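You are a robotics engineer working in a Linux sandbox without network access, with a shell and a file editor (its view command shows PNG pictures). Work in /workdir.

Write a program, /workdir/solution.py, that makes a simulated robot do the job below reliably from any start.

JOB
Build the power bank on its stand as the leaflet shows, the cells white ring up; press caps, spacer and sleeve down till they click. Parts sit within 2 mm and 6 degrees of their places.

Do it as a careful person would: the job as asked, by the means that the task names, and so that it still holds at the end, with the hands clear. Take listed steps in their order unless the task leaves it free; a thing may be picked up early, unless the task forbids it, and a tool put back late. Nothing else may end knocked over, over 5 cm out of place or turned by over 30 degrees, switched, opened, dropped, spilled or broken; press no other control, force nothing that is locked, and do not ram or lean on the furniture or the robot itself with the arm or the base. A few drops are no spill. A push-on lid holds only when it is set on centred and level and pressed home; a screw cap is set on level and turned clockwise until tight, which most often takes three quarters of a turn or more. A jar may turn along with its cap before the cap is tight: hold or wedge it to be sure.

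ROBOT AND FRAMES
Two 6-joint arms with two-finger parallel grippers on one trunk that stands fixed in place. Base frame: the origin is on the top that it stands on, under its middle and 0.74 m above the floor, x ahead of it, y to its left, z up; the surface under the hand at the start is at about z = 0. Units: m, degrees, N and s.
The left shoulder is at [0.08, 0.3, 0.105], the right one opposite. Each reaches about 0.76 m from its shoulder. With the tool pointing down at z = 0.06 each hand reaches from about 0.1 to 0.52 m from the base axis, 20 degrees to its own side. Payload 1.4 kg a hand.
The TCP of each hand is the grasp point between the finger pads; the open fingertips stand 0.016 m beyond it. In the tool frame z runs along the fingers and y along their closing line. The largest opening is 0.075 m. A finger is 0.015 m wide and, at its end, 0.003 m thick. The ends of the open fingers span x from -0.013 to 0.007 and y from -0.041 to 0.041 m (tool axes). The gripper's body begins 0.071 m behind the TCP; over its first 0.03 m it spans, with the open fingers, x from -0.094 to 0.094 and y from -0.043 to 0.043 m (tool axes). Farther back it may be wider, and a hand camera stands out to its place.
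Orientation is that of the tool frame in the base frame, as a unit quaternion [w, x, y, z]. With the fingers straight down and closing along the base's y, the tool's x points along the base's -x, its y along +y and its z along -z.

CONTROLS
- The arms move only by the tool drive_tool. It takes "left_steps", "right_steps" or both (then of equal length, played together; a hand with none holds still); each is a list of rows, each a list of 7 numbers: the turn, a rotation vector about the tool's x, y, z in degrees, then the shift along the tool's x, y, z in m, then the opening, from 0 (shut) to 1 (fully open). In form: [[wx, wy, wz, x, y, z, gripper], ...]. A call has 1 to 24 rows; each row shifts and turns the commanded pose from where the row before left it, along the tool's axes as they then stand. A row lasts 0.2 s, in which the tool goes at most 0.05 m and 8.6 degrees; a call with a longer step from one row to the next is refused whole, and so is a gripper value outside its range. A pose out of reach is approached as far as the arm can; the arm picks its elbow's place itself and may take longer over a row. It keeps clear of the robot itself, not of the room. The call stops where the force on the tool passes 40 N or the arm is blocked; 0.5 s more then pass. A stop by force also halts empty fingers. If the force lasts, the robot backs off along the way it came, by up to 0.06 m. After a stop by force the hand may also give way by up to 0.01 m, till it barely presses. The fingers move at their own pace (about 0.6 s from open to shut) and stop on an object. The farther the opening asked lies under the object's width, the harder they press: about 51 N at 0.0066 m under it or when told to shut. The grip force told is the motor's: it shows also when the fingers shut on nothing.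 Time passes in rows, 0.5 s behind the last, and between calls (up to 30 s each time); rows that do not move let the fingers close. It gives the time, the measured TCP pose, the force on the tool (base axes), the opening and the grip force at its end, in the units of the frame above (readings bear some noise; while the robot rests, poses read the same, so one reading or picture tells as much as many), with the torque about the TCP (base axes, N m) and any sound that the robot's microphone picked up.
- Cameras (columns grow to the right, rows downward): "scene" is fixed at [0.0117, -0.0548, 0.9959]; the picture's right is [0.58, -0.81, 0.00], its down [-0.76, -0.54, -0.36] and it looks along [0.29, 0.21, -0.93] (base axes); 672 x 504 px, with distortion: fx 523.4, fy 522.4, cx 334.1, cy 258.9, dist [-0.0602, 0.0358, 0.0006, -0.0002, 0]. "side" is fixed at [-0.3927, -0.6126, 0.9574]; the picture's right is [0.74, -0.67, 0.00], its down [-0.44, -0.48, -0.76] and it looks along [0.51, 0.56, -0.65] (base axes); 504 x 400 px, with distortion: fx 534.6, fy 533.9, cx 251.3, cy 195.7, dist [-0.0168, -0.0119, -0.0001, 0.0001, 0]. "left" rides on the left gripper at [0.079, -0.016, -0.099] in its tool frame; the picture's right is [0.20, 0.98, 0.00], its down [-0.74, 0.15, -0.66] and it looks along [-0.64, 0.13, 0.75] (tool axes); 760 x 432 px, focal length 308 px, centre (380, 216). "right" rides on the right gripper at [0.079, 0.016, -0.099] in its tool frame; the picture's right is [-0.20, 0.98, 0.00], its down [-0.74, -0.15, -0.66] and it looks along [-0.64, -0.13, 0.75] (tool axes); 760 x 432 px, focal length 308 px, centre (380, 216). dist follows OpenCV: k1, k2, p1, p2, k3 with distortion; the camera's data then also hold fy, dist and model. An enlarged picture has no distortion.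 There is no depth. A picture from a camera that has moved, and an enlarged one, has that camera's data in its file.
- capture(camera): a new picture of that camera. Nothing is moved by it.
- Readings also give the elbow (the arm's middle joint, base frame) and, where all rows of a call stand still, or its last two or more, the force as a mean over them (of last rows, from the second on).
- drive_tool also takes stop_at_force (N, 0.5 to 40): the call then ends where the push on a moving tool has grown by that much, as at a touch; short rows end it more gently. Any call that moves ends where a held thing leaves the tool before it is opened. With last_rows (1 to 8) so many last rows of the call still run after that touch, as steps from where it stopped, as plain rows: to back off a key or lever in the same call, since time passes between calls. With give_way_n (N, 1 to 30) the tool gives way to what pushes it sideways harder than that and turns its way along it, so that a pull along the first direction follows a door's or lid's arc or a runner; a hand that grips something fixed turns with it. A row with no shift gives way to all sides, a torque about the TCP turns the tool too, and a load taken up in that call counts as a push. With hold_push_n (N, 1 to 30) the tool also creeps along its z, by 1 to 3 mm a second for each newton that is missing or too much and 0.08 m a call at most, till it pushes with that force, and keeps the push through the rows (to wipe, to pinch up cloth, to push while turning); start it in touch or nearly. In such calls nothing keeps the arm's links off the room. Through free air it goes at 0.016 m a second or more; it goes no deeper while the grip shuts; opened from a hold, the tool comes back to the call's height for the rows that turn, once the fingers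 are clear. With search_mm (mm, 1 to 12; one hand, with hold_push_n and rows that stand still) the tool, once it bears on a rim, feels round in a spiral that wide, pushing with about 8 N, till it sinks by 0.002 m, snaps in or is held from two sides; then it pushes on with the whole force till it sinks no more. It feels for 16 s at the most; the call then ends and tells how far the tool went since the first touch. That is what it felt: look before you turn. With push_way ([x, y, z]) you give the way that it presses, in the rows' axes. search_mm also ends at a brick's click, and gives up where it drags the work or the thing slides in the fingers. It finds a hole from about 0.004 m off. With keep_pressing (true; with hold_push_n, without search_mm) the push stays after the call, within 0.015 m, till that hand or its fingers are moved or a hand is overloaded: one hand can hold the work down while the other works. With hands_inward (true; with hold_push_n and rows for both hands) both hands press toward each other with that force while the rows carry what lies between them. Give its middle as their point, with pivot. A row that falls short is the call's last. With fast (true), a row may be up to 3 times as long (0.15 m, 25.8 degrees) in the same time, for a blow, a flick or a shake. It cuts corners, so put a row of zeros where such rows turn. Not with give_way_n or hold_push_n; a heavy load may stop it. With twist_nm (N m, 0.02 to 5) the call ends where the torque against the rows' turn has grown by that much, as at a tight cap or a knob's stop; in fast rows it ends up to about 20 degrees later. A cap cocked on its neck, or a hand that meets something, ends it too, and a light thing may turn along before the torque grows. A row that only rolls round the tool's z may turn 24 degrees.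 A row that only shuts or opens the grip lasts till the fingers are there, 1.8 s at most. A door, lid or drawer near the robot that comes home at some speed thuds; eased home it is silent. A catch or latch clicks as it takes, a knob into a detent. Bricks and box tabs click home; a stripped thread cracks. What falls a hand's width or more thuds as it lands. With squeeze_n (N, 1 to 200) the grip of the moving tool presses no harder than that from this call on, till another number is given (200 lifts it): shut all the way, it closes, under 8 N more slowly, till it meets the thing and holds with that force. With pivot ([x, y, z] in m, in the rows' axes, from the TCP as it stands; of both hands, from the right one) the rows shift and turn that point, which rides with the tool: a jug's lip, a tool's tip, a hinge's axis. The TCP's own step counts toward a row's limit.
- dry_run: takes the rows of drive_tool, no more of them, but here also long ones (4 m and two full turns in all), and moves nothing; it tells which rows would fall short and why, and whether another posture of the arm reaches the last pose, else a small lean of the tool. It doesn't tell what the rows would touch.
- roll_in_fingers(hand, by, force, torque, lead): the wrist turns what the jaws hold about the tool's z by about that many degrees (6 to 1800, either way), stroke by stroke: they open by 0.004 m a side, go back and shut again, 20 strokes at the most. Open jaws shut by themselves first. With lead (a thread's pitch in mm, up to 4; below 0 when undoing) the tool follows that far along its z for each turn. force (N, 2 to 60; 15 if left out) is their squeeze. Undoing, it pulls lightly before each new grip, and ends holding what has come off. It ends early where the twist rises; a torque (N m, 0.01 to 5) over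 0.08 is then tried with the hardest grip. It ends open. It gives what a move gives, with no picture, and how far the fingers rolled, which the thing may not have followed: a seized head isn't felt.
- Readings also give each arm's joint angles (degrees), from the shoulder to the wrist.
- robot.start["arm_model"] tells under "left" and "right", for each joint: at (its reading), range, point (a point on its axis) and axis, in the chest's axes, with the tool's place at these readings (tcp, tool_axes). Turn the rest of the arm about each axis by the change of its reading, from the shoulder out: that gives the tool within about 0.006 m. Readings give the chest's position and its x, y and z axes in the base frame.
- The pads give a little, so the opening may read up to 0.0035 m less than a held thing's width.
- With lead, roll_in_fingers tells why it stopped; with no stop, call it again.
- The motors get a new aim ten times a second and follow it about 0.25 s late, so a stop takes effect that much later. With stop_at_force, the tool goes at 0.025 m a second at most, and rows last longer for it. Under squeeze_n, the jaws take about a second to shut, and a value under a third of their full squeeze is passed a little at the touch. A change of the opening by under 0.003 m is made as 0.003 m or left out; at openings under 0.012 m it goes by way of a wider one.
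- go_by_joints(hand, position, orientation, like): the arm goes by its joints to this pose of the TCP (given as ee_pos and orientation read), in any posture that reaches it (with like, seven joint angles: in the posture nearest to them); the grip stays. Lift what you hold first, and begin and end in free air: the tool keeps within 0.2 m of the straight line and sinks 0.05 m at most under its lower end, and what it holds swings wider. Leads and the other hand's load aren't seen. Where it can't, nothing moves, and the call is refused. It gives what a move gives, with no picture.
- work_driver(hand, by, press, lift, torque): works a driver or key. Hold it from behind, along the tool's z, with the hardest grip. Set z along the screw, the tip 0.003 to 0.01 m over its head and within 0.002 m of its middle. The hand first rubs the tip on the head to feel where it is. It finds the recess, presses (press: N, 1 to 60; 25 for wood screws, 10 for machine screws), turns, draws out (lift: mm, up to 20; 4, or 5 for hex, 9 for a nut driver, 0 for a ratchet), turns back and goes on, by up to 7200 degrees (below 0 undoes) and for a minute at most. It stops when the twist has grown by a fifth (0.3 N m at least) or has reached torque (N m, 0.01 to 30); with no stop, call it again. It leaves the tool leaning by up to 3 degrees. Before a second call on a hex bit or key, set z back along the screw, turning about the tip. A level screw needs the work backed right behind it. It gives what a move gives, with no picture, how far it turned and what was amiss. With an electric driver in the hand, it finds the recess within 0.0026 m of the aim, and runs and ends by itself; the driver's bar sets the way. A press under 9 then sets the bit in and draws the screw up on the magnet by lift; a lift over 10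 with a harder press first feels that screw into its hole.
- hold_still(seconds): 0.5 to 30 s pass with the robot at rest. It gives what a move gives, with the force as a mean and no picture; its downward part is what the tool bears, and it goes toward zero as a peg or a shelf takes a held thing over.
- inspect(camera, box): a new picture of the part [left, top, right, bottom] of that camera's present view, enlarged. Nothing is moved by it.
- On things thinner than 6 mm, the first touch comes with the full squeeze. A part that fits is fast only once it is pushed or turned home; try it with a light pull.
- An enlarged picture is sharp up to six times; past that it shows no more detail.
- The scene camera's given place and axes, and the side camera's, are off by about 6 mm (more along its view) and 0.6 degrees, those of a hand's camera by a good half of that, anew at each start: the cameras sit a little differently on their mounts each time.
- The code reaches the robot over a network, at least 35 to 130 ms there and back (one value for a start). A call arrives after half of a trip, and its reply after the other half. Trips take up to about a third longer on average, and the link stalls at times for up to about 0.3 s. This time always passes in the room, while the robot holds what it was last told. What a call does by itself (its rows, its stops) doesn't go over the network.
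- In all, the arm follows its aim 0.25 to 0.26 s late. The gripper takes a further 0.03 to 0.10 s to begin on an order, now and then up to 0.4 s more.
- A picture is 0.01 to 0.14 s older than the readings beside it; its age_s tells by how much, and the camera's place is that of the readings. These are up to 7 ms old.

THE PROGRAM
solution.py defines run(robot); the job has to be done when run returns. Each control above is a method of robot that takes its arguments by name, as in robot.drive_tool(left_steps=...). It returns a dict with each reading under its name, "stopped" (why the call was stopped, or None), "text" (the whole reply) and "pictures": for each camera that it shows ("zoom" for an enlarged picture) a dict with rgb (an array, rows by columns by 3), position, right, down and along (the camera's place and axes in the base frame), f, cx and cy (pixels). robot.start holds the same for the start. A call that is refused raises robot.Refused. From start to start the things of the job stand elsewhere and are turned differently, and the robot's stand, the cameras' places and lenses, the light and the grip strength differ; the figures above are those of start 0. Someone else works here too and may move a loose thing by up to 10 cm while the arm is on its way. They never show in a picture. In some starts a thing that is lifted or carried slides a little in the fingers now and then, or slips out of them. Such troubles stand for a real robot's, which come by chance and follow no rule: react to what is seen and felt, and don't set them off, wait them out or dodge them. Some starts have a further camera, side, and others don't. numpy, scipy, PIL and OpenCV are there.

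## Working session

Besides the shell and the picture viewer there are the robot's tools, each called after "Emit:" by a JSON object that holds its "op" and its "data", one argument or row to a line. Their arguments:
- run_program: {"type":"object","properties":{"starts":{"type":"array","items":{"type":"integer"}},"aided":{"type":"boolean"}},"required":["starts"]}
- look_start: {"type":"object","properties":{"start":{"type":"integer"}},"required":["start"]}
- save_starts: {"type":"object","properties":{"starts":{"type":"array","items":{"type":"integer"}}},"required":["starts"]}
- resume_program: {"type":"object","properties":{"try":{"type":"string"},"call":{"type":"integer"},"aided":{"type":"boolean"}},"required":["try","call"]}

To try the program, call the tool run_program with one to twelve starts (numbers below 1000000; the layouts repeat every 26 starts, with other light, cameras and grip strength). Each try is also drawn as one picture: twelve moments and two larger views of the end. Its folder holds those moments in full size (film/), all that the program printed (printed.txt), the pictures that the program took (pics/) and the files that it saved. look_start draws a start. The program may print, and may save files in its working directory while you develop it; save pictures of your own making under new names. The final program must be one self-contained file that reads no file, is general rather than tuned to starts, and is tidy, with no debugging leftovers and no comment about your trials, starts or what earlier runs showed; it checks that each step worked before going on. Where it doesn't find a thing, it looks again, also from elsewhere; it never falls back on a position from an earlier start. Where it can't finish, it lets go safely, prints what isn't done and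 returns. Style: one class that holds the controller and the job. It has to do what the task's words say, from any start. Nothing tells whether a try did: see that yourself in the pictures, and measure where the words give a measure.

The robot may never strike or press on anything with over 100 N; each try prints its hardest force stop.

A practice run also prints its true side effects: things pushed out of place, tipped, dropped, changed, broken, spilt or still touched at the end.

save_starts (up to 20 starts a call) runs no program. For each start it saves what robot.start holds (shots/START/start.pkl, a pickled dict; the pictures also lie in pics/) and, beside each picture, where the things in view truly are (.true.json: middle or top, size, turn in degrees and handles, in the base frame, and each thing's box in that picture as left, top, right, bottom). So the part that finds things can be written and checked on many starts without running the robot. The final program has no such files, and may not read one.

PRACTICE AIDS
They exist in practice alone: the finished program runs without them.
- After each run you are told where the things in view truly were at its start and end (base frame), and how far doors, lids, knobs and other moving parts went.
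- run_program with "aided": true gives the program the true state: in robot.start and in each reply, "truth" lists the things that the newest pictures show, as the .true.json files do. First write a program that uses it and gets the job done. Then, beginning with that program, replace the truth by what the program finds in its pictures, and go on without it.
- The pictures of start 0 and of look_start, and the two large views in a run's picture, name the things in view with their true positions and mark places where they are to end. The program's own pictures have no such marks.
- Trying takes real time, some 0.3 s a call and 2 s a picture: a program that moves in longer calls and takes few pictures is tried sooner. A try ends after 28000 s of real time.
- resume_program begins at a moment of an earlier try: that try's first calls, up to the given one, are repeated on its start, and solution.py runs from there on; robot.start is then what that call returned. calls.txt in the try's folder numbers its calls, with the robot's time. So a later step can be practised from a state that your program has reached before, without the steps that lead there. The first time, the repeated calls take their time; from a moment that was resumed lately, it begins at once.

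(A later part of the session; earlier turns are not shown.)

```bash
cd /workdir; wc -l src/*.py
```

```text
   129 src/a_geom.py
    82 src/b_arm.py
    64 src/c_shapes.py
   408 src/d_vision.py
   119 src/e_room.py
   210 src/f_job.py
   782 src/g_class.py
   273 src/h_plan.py
   624 src/i_handle.py
  2691 total
```

```bash
cd /workdir; cat src/i_handle.py
```

```text
    # ------------------------------------------------------------ handling

    def look(self, hand, things, zoom=True):
        view = self.photograph(hand.camera, things if zoom else ())
        return [self.observe(view, thing) for thing in things]

    def feel(self, view, thing, least, *slips):
        """Observes a held thing that may have slid in the fingers, by so many times the usual slip."""
        return self.observe(view, thing, least, [finger_spread(thing.pose, SLIP * k ** 2) for k in slips])

    def regard(self, hand, X, asides):
        """Takes the held thing to the pose X, or so far aside of it, and looks how it sits in the fingers."""
        thing = hand.held
        postures = [self.posture(hand, shift(z=abs(y) / 4) @ X @ shift(y=y) @ inv(thing.pose)) for y in asides]
        postures.sort(key=lambda q: excess(0.012 - self.clearance(hand, q), 0.004) + np.abs(q - hand.read).sum())
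        for q in postures:
            self.travel(hand, q)
            if self.feel(self.photograph(hand.camera, [thing]), thing, 0.68, 0.4, 1.5):
                return
            if self.feel(self.photograph(hand.camera), thing, 0.75, 2.5):
                return
        raise Trouble(f'the {thing.kind} sits badly in the fingers')

    def find_place(self, view, thing):
        """Observes the parts that show the thing's place, and tells whether any is seen. The stand slides easily."""
        return any([self.observe(view, guide, 0.6, (STILL, SHOVE) if guide is self.stand else (STILL,))
                    for guide in self.guides(thing)])

    def watch(self, hand):
        """Looks at the held thing close to its place, where the dark foot cap is lost in its own shadow."""
        thing = hand.held
        view = self.photograph(hand.camera, [thing] + self.guides(thing)[:1])
        if thing.kind != 'foot cap':
            self.feel(view, thing, 0.7, 0.05, 1)
        self.find_place(view, thing)

    def lose(self, hand):
        thing, hand.held = hand.held, None
        self.miss(thing)

    def unsure(self, thing, across, up, tilt, spin):
        """Widens the estimate of a thing at rest: mm and degrees in the base's axes."""
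        X = self.pose(thing)
        spin = 0.01 if thing.kind == 'cell' and X[2, 2] > 0.7 else spin
        self.loosen(thing, level_spread(X, across, across, up, tilt, tilt, spin))

    def rise(self, hand, height):
        X = self.pose(hand)
        self.glide(hand, frame(p=height * (EZ if hand.held else upward(X))) @ X, 0.04)

    def hover(self, hand, thing, grip, height):
        """Takes the hand to a height over its grip, and makes sure that the thing is still there."""
        self.attempt = (hand.name, X := self.pose(thing) @ grip)
        self.park(self.mate(hand))
        heights = height + min(2 * self.doubt(hand, thing), 0.03), height
        q = np.array([self.posture(hand, frame(p=way * h) @ X) for h in heights for way in (upward(X), EZ)])
        self.travel(hand, q[np.minimum(self.clearance(hand, q), 0.004).argmax()])
        if self.doubt(hand, hand.camera) > 0.003:
            self.study_fingers(hand)
        self.unsure(thing, 3, 0.3, 0.2, 3)
        self.confirm(self.photograph(hand.camera), thing)

    def confirm(self, view, thing):
        """Misses a thing that doesn't show. Where it was missed before and found again, less of it has to."""
        least = 0.45 if any(self.distance(thing, place) < 0 for place in thing.tried) else 0.6
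        if not self.observe(view, thing, least, (STILL, level_spread(self.pose(thing), 8, 8, 5, 0.5, 0.5, 3))):
            self.miss(thing)
            thing.tried.append(thing.last)
            raise Trouble(f'the {thing.kind} is not where it was')

    def centre(self, hand, thing, above, within):
        """Brings the open fingers to a pose over the thing, evenly on both sides of it."""
        self.move(hand, [self.posture(hand, above())], 0.3)
        if not self.look(hand, [thing])[0] and thing is not self.mate(hand).held:
            self.confirm(self.photograph(hand.camera, [thing]), thing)
        for _ in range(3):
            if abs(offset(above(), self.pose(hand))[1]) < within:
                break
            self.approach(hand, self.posture(hand, above()))

    def close_on(self, hand, thing, width, leeway=0.0):
        """Shuts the fingers, and tells whether they have met the thing where it is that wide."""
        self.grip(hand, 0, squeeze_n=thing.part.squeeze)
        self.note('width', thing, self.width(hand))
        hand.bite = self.width(hand)
        return -4 * MM < hand.bite - width < 2 * MM + leeway

    def pick(self, leg):
        hand, thing, entry = leg.hand, leg.thing, leg.grip @ leg.skew
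        self.relabel(thing, leg.turn)

        def over(height):
            X = self.pose(thing) @ entry
            return frame(p=height * upward(X)) @ X

        askew = np.abs(rotvec(leg.skew[:3, :3]))
        width = leg.width + askew @ [0.01, 0, 0.02]
        depth = depth_of(self.pose(thing), thing.shape, entry) + askew[0] * width / 2
        q = np.array([self.posture(hand, over(height)) for height in (0, 0.015, 0.03)])
        near = [thing] + self.built() * (thing.parent is self.stand)
        hand.opening = max(width + np.array([0.03, 0.024, 0.019, 0.014]),
                           key=lambda w: min(self.clearance(hand, q, near, w).min(), 0.005) + (0.05 - askew[0]) * w)
        self.hover(hand, thing, entry, min(depth, 0.04) + 0.03)
        self.centre(hand, thing, lambda: over(depth + 0.012), 0.2 * (hand.opening - width))
        grounded = max(self.floor(thing) + 1.5 * MM - tip_height(over(0), hand.opening), 0)
        self.lower(hand, over(grounded), (0.7 if thing.part.thin else 2.5) * MM, max(depth / 2, 4 * MM))
        if grounded > 0.5 * MM:
            self.glide(hand, shift(z=-0.003) @ over(0), 0.012, scatter=None)
        if not self.close_on(hand, thing, leg.width, width - leg.width):
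            self.grip(hand, max(self.width(hand), width) + 0.012)
            self.rise(hand, depth + 0.02)
            if thing.strayed:
                self.miss(thing)
            raise Trouble(f'the {thing.kind} was not gripped well')
        halfway = offset(leg.grip, entry) / 2
        X = inv(nudge(leg.grip, halfway + offset(entry, self.relative(thing, hand)[0]) * [1, 0, 1, 0, 1, 0]))
        seated = thing.parent is self.stand
        thing.home = None if seated or thing.strayed or askew.any() else self.pose(thing)
        yielded = np.diag(np.r_[0.005 * askew[[0, 0, 0]], askew / 2] ** 2)
        self.take(hand, thing, X, spread(1, 0.3, 1, 1, 1.5, 0.5) + yielded)
        self.rise(hand, 0.025 + seated * thing.part.lead)

    def rake(self, thing, hand, start, pull):
        """Lowers the closed fingers at a thing and draws it along. As it may tumble, it is looked for anew."""
        hand.opening = 0.0
        self.hover(hand, thing, start, 0.035)
        self.centre(hand, thing, lambda: shift(z=0.02) @ self.pose(thing) @ start, 0.002)
        X = self.pose(thing) @ start
        self.lower(hand, X, 1.5 * MM)
        if thing.kind == 'plate' or self.flush(thing):
            X = shift(z=-2 * MM - self.give(hand)) @ X
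            self.glide(hand, X, 0.012, scatter=None)
            self.note('bearing', self.push(hand) / 1000)
        self.glide(hand, pull @ X, 0.02, X, scatter=None)
        self.note('raked', offset(pull @ X, self.pose(hand)), self.push(hand) / 1000)
        self.rise(hand, 0.035)
        thing.pose, self.caution = pull @ thing.pose, CAUTION
        self.miss(thing)
        self.look_around(LOOKOUTS[0])

    def take(self, hand, thing, X, cov):
        self.restart(thing, hand, X, finger_spread(X, cov))
        hand.held, thing.tried = thing, []

    def hand_over(self, giver):
        """Turns the held thing over by passing it to the other hand, and gives that hand."""
        thing, taker = giver.held, self.mate(giver)
        X, grip, width = self.meeting(giver)
        self.attempt = (giver.name, X)
        self.travel(giver, self.posture(giver, X))
        self.feel(self.photograph(giver.camera, [thing]), thing, 0.68, 0.4, 1.5)
        taker.opening = width + 0.024

        def before(distance):
            return self.pose(thing) @ grip @ shift(z=-distance)

        self.travel(taker, self.posture(taker, before(0.07)))
        for hand in self.hands:
            self.loosen(hand, np.diag(np.r_[OFFSETS / 4, np.zeros(6)] ** 2))
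        self.look(taker, [thing], zoom=False)
        self.centre(taker, thing, lambda: before(0.025), 0.002)
        self.glide(taker, before(0), 0.015)
        self.look(taker, [thing])
        for _ in range(4):
            miss = offset(before(0), self.pose(taker))
            self.note('met', miss)
            if np.all(np.abs(miss[:3]) < np.array([3, 3, 1.2]) * MM) or np.linalg.norm(miss[:3]) > 0.012:
                break
            self.approach(taker, self.posture(taker, before(0)))
        X = inv(nudge(grip, offset(before(0), self.pose(taker)) * [1, 0, 1, 0, 1, 0]))
        if not self.close_on(taker, thing, width):
            self.grip(taker, width + 0.024)
            self.glide(taker, before(0.07))
            self.park(taker)
            raise Trouble(f'the {thing.kind} was not taken over')
        giver.held, thing.home = None, None
        self.take(taker, thing, X, spread(1.5, 0.5, 1.5, 2, 2, 2))
        self.grip(giver, self.width(giver) + 0.016)
        self.glide(giver, self.pose(giver) @ shift(z=-0.07), 0.04)
        self.park(giver)
        return taker

    def set_aside(self, hand):
        """Stands the held thing on the table, from where it can be fetched with a better grip."""
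        self.feel(self.photograph(hand.camera), hand.held, 0.68, 0.4, 1.5)
        spot, cost = self.resting_spot(hand)
        if cost > PASSING and hand.held.kind != 'sleeve':
            hand = self.hand_over(hand)
            spot, _ = self.resting_spot(hand)
        self.put_down(hand, spot)

    def release(self, hand, parent, gap):
        """Opens the fingers and draws them up till they are clear of the thing."""
        thing, hand.held = hand.held, None
        depth = depth_of(self.pose(thing), thing.shape, inv(thing.pose))
        self.attach(thing, parent)
        self.grip(hand, self.width(hand) + gap)
        self.rise(hand, depth + 0.02)
        return thing

    def put_down(self, hand, spot):
        thing = hand.held
        self.attempt = (hand.name, spot @ inv(thing.pose))
        self.park(self.mate(hand))
        self.travel(hand, self.posture(hand, shift(z=0.025) @ spot @ inv(thing.pose)))
        self.feel(self.photograph(hand.camera, [thing]), thing, 0.68, 0.4, 1.5)
        self.glide(hand, shift(z=0.008) @ spot @ inv(thing.pose))
        self.glide(hand, shift(z=-0.005) @ spot @ inv(thing.pose), 0.012, scatter=None)
        X = self.pose(thing)
        self.release(hand, None, 0.015)
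        self.settle(hand, thing, shift(*(X - spot)[:2, 3]) @ spot)

    def settle(self, hand, thing, X, doubt=5):
        """Looks where a thing that was let go at the pose X has come to rest, within some mm and degrees of it."""
        self.restart(thing, None, X, STILL)
        self.unsure(thing, doubt, 0.4, 0.3, doubt - 2)
        if not self.look(hand, [thing], zoom=False)[0]:
            self.miss(thing)
            raise Trouble(f'the {thing.kind} is not where it was set down')

    def relabel(self, thing, T):
        """Gives the thing other axes in which it has the same shape."""
        self.redefine(thing, thing.parent, thing.pose @ T, adjoint(inv(T)) @ np.eye(len(self.cov))[thing.slot])

    # ------------------------------------------------------------ the lying sleeve

    def tip(self, hand, X, dip, pinch, shares):
        """Turns the sleeve, which lies at the pose X, about its far edge by each share of the dip in turn."""
        self.follow(hand, [self.posture(hand, X @ hooking(DIPS[dip], s) @ PINCHES[pinch]) for s in shares], None)

    def hook(self, hand, sleeve, end, dip, pinch):
        """Tips up that end of the lying sleeve with one finger, and pinches its wall."""
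        hand.opening = BITE * np.tan(DIPS[dip]) + 0.012
        self.hover(hand, sleeve, end @ BEFORE[dip, pinch], 0.03)
        self.centre(hand, sleeve, lambda: self.pose(sleeve) @ end @ BEFORE[dip, pinch], 0.002)
        X = self.pose(sleeve) @ end
        self.glide(hand, X @ HOOKED[dip, pinch], 0.015)
        self.note('hooked', offset(X @ HOOKED[dip, pinch], self.pose(hand)))
        self.tip(hand, X, dip, pinch, eased(16))
        self.grip(hand, 0, squeeze_n=sleeve.part.squeeze)
        self.note('width', sleeve, self.width(hand))
        self.restart(sleeve, hand, inv(end @ RIM @ PINCHES[pinch]), spread(2, 0.5, 3, 2, 3, 1))
        hand.held, hand.bite, sleeve.home = sleeve, 0.0, None
        self.rise(hand, 0.02)
        if not self.feel(self.photograph(hand.camera), sleeve, 0.6, 0, 1):
            self.grip(hand, hand.opening + 0.03)
            self.lose(hand)
            raise Trouble('the sleeve was not caught')

    def lay_down(self, hand, spot, end, dip, pinch):
        """Sets the far edge of the pinched sleeve on the table and lowers it about that edge."""
        sleeve, X = hand.held, spot @ end
        self.travel(hand, self.posture(hand, shift(z=0.02) @ X @ TIPPED[dip, pinch]))
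        self.glide(hand, shift(z=-0.002) @ X @ TIPPED[dip, pinch], 0.02, scatter=None)
        hand.held = None
        self.restart(sleeve, None, spot, STILL)
        self.grip(hand, BITE * np.tan(DIPS[dip]) + 0.012)
        self.tip(hand, X, dip, pinch, 1 - eased(16))
        self.glide(hand, X @ BEFORE[dip, pinch])
        self.rise(hand, 0.03)
        self.settle(hand, sleeve, spot)

    def stand_up(self, sleeve, reluctance):
        """Sets the lying sleeve upright. Where its top end is hard to get at, it is first laid the other way round."""
        for hand in self.hands:
            self.park(hand)
        self.read_label(self.photograph(self.scene, [sleeve]), sleeve)
        costs = np.array([self.hook_costs(sleeve, self.pose(sleeve) @ end) for end in ENDS])
        costs[1] += 12 + reluctance
        other_end, h, dip, pinch = np.unravel_index(costs.argmin(), costs.shape)
        self.note('HOOK', other_end, h, dip, pinch, costs.min() / 1000, costs[1 - other_end].min() / 1000)
        hand = self.hands[h]
        self.hook(hand, sleeve, ENDS[other_end], dip, pinch)
        if other_end:
            spot, dip = self.turning_spot(hand, pinch)
            self.lay_down(hand, spot, ENDS[1], dip, pinch)
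        else:
            self.set_aside(hand)

    # ------------------------------------------------------------ fitting

    def guides(self, thing):
        """The built parts that show the thing's place: of the cells, the two that are nearest to it."""
        cells = sorted(self.built('cell'), key=lambda t: np.linalg.norm(self.relative(t, thing)[0][:2, 3]))
        groups = [cells[:2] if kind == 'cell' else self.built(kind) for kind in thing.part.guides]
< truncated lines 286-315 >
...    weights = np.array([1, 1, 0, 0.03, 0.03, lever(thing.shape)]) / MM
        goal = self.posture(hand, self.place_of(thing, seat, thing.part.lead) @ inv(thing.pose))
        goal[1] -= 0.008 / self.reach(hand)
        for attempt in range(12):
            self.approach(hand, goal)
            self.watch(hand)
            entry = self.place_of(thing, seat, thing.part.lead)
            posture, miss = self.crossing(hand, entry, hand.read)
            self.note('align', thing, miss, sideways(miss, thing.shape))
            if sideways(miss, thing.shape) < (0.7 + 0.05 * attempt) * MM and np.linalg.norm(miss[3:5]) < 1.3 * DEG:
                break
            rates = np.array([self.crossing(hand, entry, hand.read + 1e-3 * e)[1] - miss for e in np.eye(6)]).T / 1e-3
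            goal = hand.read + best_turns(rates * weights[:, None], miss * weights)
            gap = (self.crossing(hand, entry, goal)[0][1] - goal[1]) * self.reach(hand)
            if not 0.0055 < gap < 0.013:
                goal[1] += (gap - 0.008) / self.reach(hand)
        return posture[1]

    def push(self, hand):
        return self.reading[hand.name + '_contact_force'][2]

    def sink(self, hand, seat, shoulder):
        """Lowers the held thing by the shoulder, past the given angle, till it is in or bears on something."""
        part = hand.held.part
        way = shoulder - hand.read[1] + part.sink / self.reach(hand)
        self.follow(hand, hand.read + np.outer(eased(8), SHOULDER_ONLY * way), None)
        for _ in range(8):
            inside = self.misfit(hand.held, seat)[1] < part.lead - part.sink + 0.5 * MM
            if inside or self.push(hand) > (8 if part.sink > 2 * MM else 3):
                break
            self.send(hand, [hand.aim + SHOULDER_ONLY * 0.003 / self.reach(hand)])

    def count_parts(self, view):
        """Makes sure that the parts which are about to be covered are still in their seats."""
        for thing in itertools.chain(*self.uppermost()[:1]):
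            fit = self.measure(view, thing, STILL)
            if fit and fit.share > 0.5 and fit.match < 0.3:
                self.miss(thing)
                raise Trouble(f'the {thing.kind} has left its seat')

    def insert(self, hand, seat):
        """Brings the held thing down onto its seat; lifts it again where it lands on a rim."""
        thing, part = hand.held, hand.held.part
        self.attempt = (hand.name, self.place_of(thing, seat) @ inv(thing.pose))
        for _ in range(3):
            self.regard(hand, self.place_of(thing, seat, part.lead + 0.02), (0.065, -0.065))
            view = self.photograph(hand.camera)
            if thing.kind == 'cell' and thing.strayed and self.read_ends([view], thing):
                raise Trouble('the cell is upside down')
            if not self.find_place(view, thing):
                raise Trouble('the stand is not in sight')
            self.count_parts(view)
            self.sink(hand, seat, self.align(hand, seat))
            self.watch(hand)
            aside, height, _ = self.misfit(thing, seat)
            if aside < 1.6 * MM if part.sink <= 2 * MM else aside < 3.5 * MM and height < part.lead - part.sink / 2:
                if part.lead > 0.01:
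                    self.glide(hand, self.place_of(thing, seat, -0.004) @ inv(thing.pose), 0.015, scatter=None)
                return
            self.rise(hand, max(part.lead - height, 0) + 0.015)
        raise Trouble(f'the {thing.kind} does not go in')

    def press(self, hand):
        """Sends the command on down past what the tool bears on, till it clicks or pushes hard enough."""
        X, clicks = forward(hand.base, hand.aim), self.clicks
        self.unsure(self.stand, 1, 0, 0, 0.5)
        try:
            for depth in np.arange(1, 19) * self.give(hand):
                self.send(hand, [inverse(hand.base, shift(z=-depth) @ X)] * 2)
                self.note('press', depth, self.push(hand) / 1000, self.pose(hand)[2, 3])
                if self.clicks > clicks or self.push(hand) > 36:
                    break
            self.send(hand, [inverse(hand.base, shift(z=-d) @ X) for d in np.linspace(depth, 0, 4)[1:]])
        except Trouble:
            if 'force' not in str(self.reading['stopped']):
                raise

    def relax(self, hand):
        """Takes the load off a held part, since a loaded catch would throw it out as the fingers open."""
        self.send(hand, [hand.read + hand.sag - 0.8 * hand.friction * SHOULDER_ONLY] * 2)

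    def tap(self, hand, thing, grip, along, height, gap):
        """Presses a part home with the fingertips."""
        touch = shift(along, 0, height) @ touching(grip)
        self.grip(hand, gap, squeeze_n=20)
        self.glide(hand, shift(z=0.012) @ self.pose(thing) @ touch)
        view = self.photograph(hand.camera, self.guides(thing)[:1] + [thing])
        self.find_place(view, thing)
        if thing.kind != 'foot cap':
            self.observe(view, thing)
        self.lower(hand, shift(z=0.002) @ self.pose(thing) @ touch, 0.01)
        self.glide(hand, shift(z=-0.004) @ self.pose(thing) @ touch, 0.012, scatter=None)
        self.press(hand)
        self.rise(hand, 0.03)
        self.grip(hand, 0.045)

    def check(self, hand, thing, seat):
        """Looks whether the thing, let go, is on its seat. The foot cap doesn't show in the stand's dark pocket."""
        self.restart(thing, self.stand, inv(self.pose(self.stand)) @ self.place_of(thing, seat, 1 * MM), STILL)
        self.unsure(thing, 1.5, 2.5, 2, 1.5)
        view = self.photograph(hand.camera, self.guides(thing) + [thing])
        in_sight = self.find_place(view, thing)
        if thing.kind == 'foot cap':
            return in_sight
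        if not self.observe(view, thing, 0.6, (STILL, spread(5, 5, 5, 6, 5, 0.01 if thing.kind == 'cell' else 5))):
            self.miss(thing)
            raise Trouble(f'the {thing.kind} is not where it was let go')
        return self.on_seat(thing, seat)

    def on_seat(self, thing, seat):
        aside, height, tilt = self.misfit(thing, seat)
        return aside < 2.5 * MM and height < 3 * MM and tilt < 4 * DEG

    def count_in(self, thing, seat):
        """Takes the thing as fitted; one that has snapped in sits exactly."""
        thing.seat = seat
        if thing.part.snaps:
            self.restart(thing, self.stand, seat, spread(0.3, 0.3, 0.3, 0.3, 0.2, 0.3))
        else:
            self.attach(thing, self.stand)
            self.expect(self.stand, thing, seat, 0.6, 0.6, 0.6, 1, 0.5, 0.7)

    def fit(self, hand, seat):
        """Fits the held thing. A part that snaps in is home when it has clicked, any other when it is seen to be."""
        thing, part, clicks, grip = hand.held, hand.held.part, self.clicks, inv(hand.held.pose)
        try:
            self.insert(hand, seat)
            if part.pushed and self.clicks == clicks:
                self.grip(hand, 0, squeeze_n=45)
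                self.press(hand)
            if part.snaps and self.clicks == clicks:
                self.relax(hand)
            self.release(hand, self.stand, 0.007 if thing.kind in ('foot cap', 'plate') else 0.018)
        except Trouble:
            if thing.last is None or np.linalg.norm(apply(inv(self.pose(self.stand) @ seat), thing.last)[:2]) > 0.008:
                raise
            print(f'The {thing.kind} has slipped out right over its place.')
            thing.last = None
            self.grip(hand, 0.045)
            self.rise(hand, 0.025)
        home = self.clicks > clicks or self.check(hand, thing, seat)
        for tap in part.taps:
            if home and self.clicks == clicks:
                self.tap(hand, thing, grip, *tap)
        if part.snaps:
            home = self.clicks > clicks
        self.note('fitted', thing, home, self.clicks - clicks)
        if not home:
            thing.strayed |= not part.snaps
            raise Trouble(f'the {thing.kind} is not home')
        self.count_in(thing, seat)

    # ------------------------------------------------------------ the job

    def loose(self, part):
        """The loose parts of a kind; where none is known, it is looked for from ever other places."""
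        for bearings in LOOKOUTS:
            if things := [t for t in self.found(part.kind) if t.seat is None]:
                return things
            self.look_around(bearings)
        for thing in self.things:
            thing.tried = []
        self.troubles[len(self.built())] += 3
        raise Trouble(f'no {part.kind} is in sight')

    def coax(self, part):
        """Rakes a part that lies askew in the foot cap, whose walls keep the fingers from its edges, to its seat."""
        for _ in range(3):
            thing = self.loose(part)[0]
            seat = min(self.free_seats(part), key=lambda seat: self.misfit(thing, seat)[0])
            aside, _, tilt = self.misfit(thing, seat)
            if self.on_seat(thing, seat) or aside > 0.02 or tilt > 40 * DEG:
                return
            self.rake(thing, *self.way_in(thing, seat))

    def fallen_home(self, part):
        """Counts in a stray part that needs no press and is seen to rest on a free seat; tells whether there is one."""
        if part.kind == 'plate':
            self.coax(part)
        for thing, seat in itertools.product(self.loose(part), self.free_seats(part)):
            if thing.strayed and not part.snaps and self.on_seat(thing, seat):
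                self.count_in(thing, seat)
                return True
        return False

    def fetch(self, part):
        """Gets a loose part of this kind into a hand that can fit it; gives the hand and the seat."""
        things = self.loose(part)
        for reluctance in (0, 6, 12, 24, 48, 96):
            if part.kind == 'sleeve' and self.pose(things[0])[2, 2] < -0.7:
                self.relabel(things[0], ENDS[1])
            if part.kind == 'sleeve' and self.pose(things[0])[2, 2] < 0.7:
                self.stand_up(things[0], 3 * reluctance)
                continue
            leg = min((self.plan(t, reluctance) for t in things), key=lambda leg: leg.cost)
            self.note('plan', leg)
            things = [leg.thing]
            if leg.effort > 18 and (way := self.way_out(leg.thing, leg.effort + 5 - reluctance)):
                self.rake(leg.thing, *way)
                things = self.loose(part)
                continue
            self.pick(leg)
            if leg.seat is not None:
                return leg.hand, leg.seat
            self.set_aside(leg.hand)
        raise Trouble(f'the {part.kind} cannot be brought to the stand')

    def look_around(self, bearings):
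        """Swings the folded arms to the bearings, and looks what has gone from its place and where it is."""
        for hand, bearing in zip(self.hands, bearings):
            self.park(hand, bearing)
        views = [self.kept(self.photograph(hand.camera)) for hand in self.hands] + [self.overview()]
        for thing in self.found():
            if thing is self.stand:
                self.observe(views[-1], thing, 0.7, (STILL, SHOVE, 50 * SHOVE))
            elif thing.parent is None:
                pushed = level_spread(self.pose(thing), 5, 5, 0.1, 0.1, 0.1, 6)
                if not self.observe(views[-1], thing, 0.8, (STILL, pushed)) and self.gone(views[-1], thing):
                    self.miss(thing)
        self.search(views)
        for thing in self.things:
            if thing.last is not None or thing.pose is None and thing.part.seats:
                self.track_down(thing, views)
        if all(thing.last is None for thing in self.things):
            self.review(views[-1])

    def review(self, overview):
        """Looks, from the top down, whether uncovered parts that only rest in their seats have been knocked off."""
        top = apply(self.pose(self.stand), EZ * self.stack_height())
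        if any(self.distance(thing, top) < 0.005 for thing in self.found() if thing.seat is None):
            return
        for things in self.uppermost():
            fallen = [thing for thing in things if not self.in_place(thing, overview)]
            for thing in fallen:
                self.miss(thing)
            if len(fallen) < len(things):
                return

    def let_go(self):
        """Draws the hands back from whatever they are close to, and sets down what they hold."""
        for hand in self.hands:
            if hand.held and self.width(hand) < 0.4 * hand.bite:
                self.lose(hand)
            higher = shift(z=0.03) @ self.pose(hand)
            if self.clearance(hand, hand.read) < 0 < body_room(hand, self.posture(hand, higher)):
                self.rise(hand, 0.03)
        for hand in self.hands:
            if hand.held:
                self.put_down(hand, self.easy_spot(hand) if hand.held.home is None else hand.held.home)

    def recover(self):
        """After a trouble: notes the grip that failed, frees the hands, and looks what has changed."""
        self.failures += [self.attempt] * bool(self.attempt)
        self.attempt = None
        self.let_go()
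        self.look_around(LOOKOUTS[0])

    def wanted(self):
        """The parts that are still to be fitted, in the leaflet's order."""
        return [part for part in PARTS.values() if len(self.built(part.kind)) < len(part.seats)]

    def build(self):
        calm = True
        while self.wanted():
            part = self.wanted()[0]
            try:
                if not calm:
                    self.recover()
                    calm = True
                elif not self.fallen_home(part):
                    self.fit(*self.fetch(part))
                    self.caution = CAUTION
                    self.note('done', part)
            except self.setbacks as trouble:
                print(f'{part.kind}: {trouble}')
                self.note('TROUBLE', str(trouble))
                calm = False
                self.troubles[len(self.built())] += 1
                if self.troubles.max() >= 16:
                    raise Trouble(f'the {part.kind} could not be fitted') from trouble

    def withdraw(self):
        """Sets down whatever is still held, and folds the arms away from the stand."""
        for _ in range(3):
            try:
                self.let_go()
                for hand in self.hands:
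                    self.park(hand, -45 if self.pose(self.stand)[1, 3] / hand.base[1] > 1.2 else 60)
                return
            except self.setbacks as trouble:
                print(f'withdrawing: {trouble}')

    def note(self, *what):
        pass

    def run(self):
        try:
            self.survey()
            try:
                self.build()
            finally:
                self.withdraw()
        except self.setbacks as trouble:
            print(f'Giving up: {trouble}.')
        missing = [part.kind for part in self.wanted()]
        print('Not fitted: ' + ', '.join(missing) + '.' if missing else 'The power bank is built.')


def run(robot):
    PowerBankBuilder(robot).run()
```

```bash
cd /workdir; for s in 113 117 151; do echo == $s; grep -n "TROUBLE\|press\|fitted\|stopped\|force" runs/061_start$s/log.txt | cut -c1-150 | tail -48; done
```

```text
== 113
163:65 press 4.00 11.70 36.48
164:66 press 8.00 16.20 35.91
166:67 press 12.00 20.10 34.19
168:70 fitted foot cap True 1
217:93 fitted plate False 0
218:93 TROUBLE the plate is not home
511:202 TROUBLE the plate was not gripped well
857:312 TROUBLE the plate was not gripped well
1198:427 TROUBLE the plate was not gripped well
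1523:538 TROUBLE the plate was not gripped well
1726:611 press 4.00 7.70 49.70
1727:612 press 8.00 9.50 49.05
1728:613 press 12.00 12.50 48.07
1729:614 press 16.00 17.50 47.66
1730:615 press 20.00 21.10 46.61
1731:616 press 24.00 24.10 45.47
1732:617 press 28.00 28.70 44.32
1733:618 press 32.00 31.90 43.48
1734:619 press 36.00 35.30 43.06
1735:   TEXT stopped in row 2 (left hand): the force on the tool passed its limit at 41 N (the readings are from after the stop); the commanded pose i
1741:624 fitted spacer False 0
1742:624 TROUBLE the spacer is not home
1807:662 press 12.00 11.30 50.74
1808:663 press 24.00 15.90 50.64
1809:664 press 36.00 18.60 49.62
1810:665 press 48.00 22.30 49.49
1811:666 press 60.00 26.60 48.48
1812:667 press 72.00 28.90 43.62
1813:668 press 84.00 33.00 41.88
1814:   TEXT heard: snap | stopped in row 2 (right hand): the force on the tool passed its limit at 71 N (the readings are from after the stop); the c
1816:671 fitted spacer True 1
== 117
2305:816 press 46.81 31.50 41.92
2306:817 press 51.06 34.60 41.95
2307:818 press 55.32 37.00 41.26
2313:823 fitted spacer False 0
2314:823 TROUBLE the spacer is not home
2370:854 press 4.26 4.30 50.85
2371:855 press 8.52 5.60 49.98
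2372:856 press 12.78 10.00 49.19
2373:857 press 17.04 13.70 48.79
2374:858 press 21.30 19.50 48.37
2375:859 press 25.56 21.00 47.95
2376:860 press 29.82 25.00 47.53
2377:861 press 34.08 27.00 46.27
2378:862 press 38.34 29.20 44.13
2379:863 press 42.60 30.10 43.28
2380:864 press 46.86 34.80 42.89
2381:865 press 51.12 37.30 42.89
2394:876 press 4.40 8.50 61.75
2395:877 press 8.81 12.30 61.75
2396:878 press 13.21 15.80 61.36
2397:879 press 17.62 20.20 60.96
2398:880 press 22.02 21.80 60.55
2399:881 press 26.43 24.80 60.14
2400:882 press 30.83 27.10 58.01
2401:883 press 35.24 29.00 56.31
2402:884 press 39.64 31.60 55.88
2403:885 press 44.05 34.70 55.91
2404:886 press 48.45 39.30 55.48
2413:895 press 4.33 10.20 62.30
2414:896 press 8.67 13.00 62.30
2415:897 press 13.00 15.70 61.90
2416:898 press 17.34 18.30 61.95
2417:899 press 21.67 22.20 61.53
2418:900 press 26.00 26.20 61.12
2419:901 press 30.34 28.40 57.67
2420:902 press 34.67 29.20 56.85
2421:903 press 39.01 33.30 56.85
2422:904 press 43.34 36.00 56.42
2423:905 press 47.67 39.00 55.65
2425:908 fitted spacer False 0
2426:908 TROUBLE the spacer is not home
2490:942 press 4.27 6.70 52.60
2491:943 press 8.53 8.20 51.23
2492:944 press 12.80 10.90 51.40
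2493:945 press 17.07 12.80 51.11
2494:946 press 21.33 14.90 50.57
2496:947 press 25.60 15.30 46.36
2498:950 fitted spacer True 1
== 151
172:80 press 4.00 12.10 36.65
174:82 press 8.00 16.70 36.05
177:84 press 12.00 20.50 35.07
182:90 fitted foot cap True 1
243:120 fitted plate False 0
244:120 TROUBLE the plate is not home
395:182 press 4.00 4.00 50.49
396:183 press 8.00 6.00 50.21
397:184 press 12.00 8.90 50.21
398:185 press 16.00 13.10 49.69
399:186 press 20.00 16.70 49.17
400:187 press 24.00 17.80 48.82
401:188 press 28.00 21.40 47.81
402:189 press 32.00 21.20 47.25
403:190 press 36.00 26.70 47.36
404:191 press 40.00 29.00 47.09
405:192 press 44.00 31.70 46.14
406:193 press 48.00 34.20 45.87
407:194 press 52.00 35.80 44.80
408:   TEXT stopped in row 2 (left hand): the force on the tool passed its limit at 43 N (the readings are from after the stop); the commanded pose is
421:205 press 4.00 8.70 60.76
422:206 press 8.00 13.20 60.01
423:207 press 12.00 15.10 59.67
425:208 press 16.00 17.60 58.43
427:211 fitted spacer True 1
```

```bash
cd /workdir; sed -n 1,75p src/f_job.py; sed -n 284,316p src/i_handle.py; grep -n "def way_in" -A22 src/h_plan.py
```

```text
# ---------------------------------------------------------------- the job

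DOWN = turn(EY, np.pi)
FLIPS = np.array([np.eye(4), turn(EZ, np.pi)])
TIP = 16 * MM


def resting(kind, axis, degrees):
    """The pose of a part that lies on the table, turned over about the axis, with its middle over the origin."""
    over = turn(axis, degrees * DEG)
    corners = apply(over, MODELS[kind].corners)
    return shift(*-(corners.min(0) + corners.max(0))[:2] / 2, -corners[:, 2].min()) @ over


def grips(width, tips, along=(0,), leans=range(-30, 41, 10), bite=0.0, spin=0, roll=0, cost=0):
    """Grips on a part that rests rolled about its length: how wide it is there, the fingertips' heights and
    their places along it (mm). The fingers close across the part turned by spin, and lean about a point that
    is a bite behind their tips (degrees)."""
    return [Record(pose=flat(x * MM, 0, (z + max(bite, 4 * abs(np.sin(lean * DEG)))) * MM, spin * DEG)
                   @ turn(EY, -lean * DEG) @ DOWN @ shift(z=bite * MM - TIP),
                   width=width * MM, roll=roll, cost=cost + abs(x) / 10)
            for z in tips for x in along for lean in leans]


def part(kind, seats=(), lead=0, sink=0, fitting=(), carrying=(), turning=(), squeeze=0, guides=(), pushed=False,
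         taps=(), waits=0.0, tumbles=(), twins=(0, 180)):
    """A part's data, lengths in mm. Seats: x and z on the stand. Lead: how high over its seat it first meets
    its place. Sink: how far it then goes in by the shoulder alone. Its grips serve for fitting it, only for
    carrying it, or only for turning it over between the hands. Guides: the parts that show its place.
    Pushed: it is pressed home while held. Taps: x, z and the gap at which the fingertips press it home.
    Waits: the height at which it is laid out. Tumbles: the turns after which it also lies still."""
    shape, holds = MODELS[kind], [*fitting, *carrying, *turning]
    middle = shift(z=shape.bodies[0][0][:, 2].mean())
    return Record(kind=kind, seats=[shift(x * MM, 0, z * MM) for x, z in seats], lead=lead * MM, sink=sink * MM,
                  grips=np.array([inv(resting(kind, EX, hold.roll)) @ hold.pose for hold in holds]),
                  widths=np.array([hold.width for hold in holds]), costs=np.array([hold.cost for hold in holds]),
                  fitting=slice(len(fitting)), upright=slice(len(fitting) + len(carrying)), squeeze=squeeze,
                  guides=guides, pushed=pushed, taps=np.multiply(taps, MM), snaps=pushed or bool(taps),
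                  waits=shift(z=waits * MM), thin=shape.high[2] < 0.02,
                  rests=[np.eye(4)] + [resting(kind, *tumble) for tumble in tumbles],
                  twins=[middle @ turn(EX, a * DEG) @ inv(middle) for a in twins])


def overturned(width, tips, thickness, along=(0, -32, 32)):
    """The grips on a long part that lies upside down or on its side."""
    return grips(width, [tips], along, roll=180) + grips(thickness, [width - 12], along[:1], roll=90, cost=2)


ALONG = (0, -32, 32)
PARTS = {p.kind: p for p in (
    part('stand', twins=[0]),
    part('holder', twins=[0]),
    part('foot cap', [(0, 14)], 4.5, 1.5, grips(29.4, [2.6], ALONG), [], overturned(29.4, 3, 9.8),
         20, ('stand',), taps=[(x, 5, 0) for x in (0, 15, -15)], waits=13, tumbles=[(EX, 180)]),
    part('plate', [(0, 19)], 7.5, 1, grips(21.4, [-0.6], ALONG), [], overturned(21.4, 0, 3),
         15, ('stand',), waits=13, tumbles=[(EX, 180)]),
    part('spacer', [(0, 21)], 4, 2, grips(22.2, [10]) + grips(22.2, [17], cost=3),
         grips(22.2, [10], ALONG[1:]) + grips(22.2, [17], ALONG[1:], cost=3),
         grips(22.2, [10], ALONG, roll=180) + grips(22, [10], (-10.5, 10.5), roll=90),
         30, ('stand',), True, [(x, 22, 8) for x in (10.5, -10.5)], tumbles=[(EX, 90)], twins=(0, 90, 180, 270)),
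    part('cell', [(x, 22) for x in ROW], 21, 6, grips(18.4, [50], leans=range(-40, 41, 10), bite=6),
         grips(18.4, [50], leans=[*range(-100, -49, 10), *range(50, 101, 10)], bite=6),
         grips(18.4, [50], leans=range(-105, 106, 15), bite=6, roll=180),
         25, ('spacer', 'stand', 'cell'), tumbles=[(EY, 90)]),
    part('bridge', [(0, 79.5)], 7.5, 6, grips(25.4, [3.5], ALONG), [], overturned(25.4, 3, 10.3),
         25, ('spacer', 'stand', 'cell'), waits=2.5),
    part('board', [(0, 89.8)], 4.7, 2, grips(18.5, [-1.7], ALONG) + grips(6.6, [3.5], PORTS, cost=2), [],
         overturned(18.5, 5, 2.5), 15, ('bridge', 'stand'), waits=13, tumbles=[(EX, 125), (EX, 180)]),
    part('sleeve', [(0, 19)], 71, 6, grips(29.4, [60, 46, 33]) + grips(29.4, [25], leans=(0, 10), cost=1),
         grips(29.4, [60], ALONG[1:]), [],
         30, ('bridge', 'stand', 'board'), True, tumbles=[(EX, 90)]),
    part('top cap', [(0, 101.5)], 4, 2, grips(29.4, [3.8], ALONG), grips(29.4, [1.5], ALONG), overturned(29.4, 1, 7),
         20, ('sleeve', 'stand'), taps=[(x, 7, 14) for x in (0, 15, -15)], tumbles=[(EX, 180)]),
        cells = sorted(self.built('cell'), key=lambda t: np.linalg.norm(self.relative(t, thing)[0][:2, 3]))
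        groups = [cells[:2] if kind == 'cell' else self.built(kind) for kind in thing.part.guides]
        return [t for group in groups for t in group if t is not thing]

    def place_of(self, thing, seat, height=0.0):
        """The thing's pose at a height over its seat, going by where the part that takes it really sits."""
        base = self.built(thing.part.guides[0])[0]
        origin, stand = self.pose(base) @ inv(base.seat), self.pose(self.stand)
        axes = stand @ turn(EZ, yaw_of(inv(stand) @ origin)) @ seat
        entry = frame(axes[:3, :3], apply(origin, seat[:3, 3] + EZ * thing.part.lead))
        return entry @ shift(z=height - thing.part.lead)

    def misfit(self, thing, seat):
        """How far the thing is off its seat: sideways at its worse end, in height, and in tilt."""
        miss = offset(self.place_of(thing, seat), self.pose(thing))
        self.note('misfit', thing, miss)
        return sideways(miss, thing.shape), miss[2], np.linalg.norm(miss[3:5])

    def crossing(self, hand, entry, q):
        """The posture, and the held thing's miss, when the shoulder alone lowers it from q to its entry."""
        q = q.copy()
        for _ in range(3):
            X = forward(hand.base, np.array([q, q + [0, 1e-4, 0, 0, 0, 0]]) + hand.error.sum(0))
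            z = (inv(entry) @ X @ hand.held.pose)[:, 2, 3]
            q[1] -= z[0] * 1e-4 / (z[1] - z[0])
        return q, offset(entry, forward(hand.base, q + hand.error.sum(0)) @ hand.held.pose)

    def align(self, hand, seat):
        """Sets all joints but the shoulder for the entry, so that the last descent needs that joint alone.
        Each round turns just the joints whose own scatter is less than the miss that they mend."""
        thing = hand.held
        weights = np.array([1, 1, 0, 0.03, 0.03, lever(thing.shape)]) / MM
        goal = self.posture(hand, self.place_of(thing, seat, thing.part.lead) @ inv(thing.pose))
143:    def way_in(self, plate, seat):
144-        """How to rake the plate, by whichever half is farther off, to its seat: hand, pose at the plate, and shift."""
145-        X, goal = self.pose(plate), self.place_of(plate, seat)
146-        half = max(plate.shape.middle + np.outer(ROW[1::2] * MM, EX), key=lambda p: np.linalg.norm(apply(goal - X, p)))
147-        starts, way = frame(p=apply(X, half)) @ RAKES, apply(goal - X, half) * [1, 1, 0]
148-        costs = self.strain(starts, 0.03) + 30 * (1 + starts[:, 2, 2])
149-        costs = self.crowding(starts, 0.03, costs, [plate] + self.built(), 2 * MM)
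150-        h, k = np.unravel_index(costs.argmin(), costs.shape)
151-        return self.hands[h], inv(X) @ starts[k], frame(p=way + 3 * MM * unit(way))
152-
153-    def way_out(self, thing, limit):
154-        """The best way, if one costs less than the limit, to rake a low thing with the closed fingers to where it
155-        is easy to grip however it then is turned: the hand, its pose at the thing, and the shift."""
156-        X, floor, best = self.pose(thing), self.floor(thing), None
157-        heights, middle = apply(X, thing.shape.corners)[:, 2] - floor, apply(X, thing.shape.middle) * [1, 1, 0]
158-        if heights.min() > 3 * MM or heights.max() > 0.03:
159-            return None
160-        for way in (rot(EZ * a * DEG) @ EX for a in range(0, 360, 15)):
161-            starts, slant = self.rake_starts(thing, way)
162-            costs = self.crowding(starts, 0.03, self.strain(starts, 0.03) + slant, [thing], 2 * MM)
163-            chosen = np.argsort(costs.min(0))[:20]
164-            for length in (0.025, 0.06, 0.1, 0.14)[not floor:]:
165-                path = np.array([frame(p=way * along) for along in np.linspace(0, length, 6)])
```

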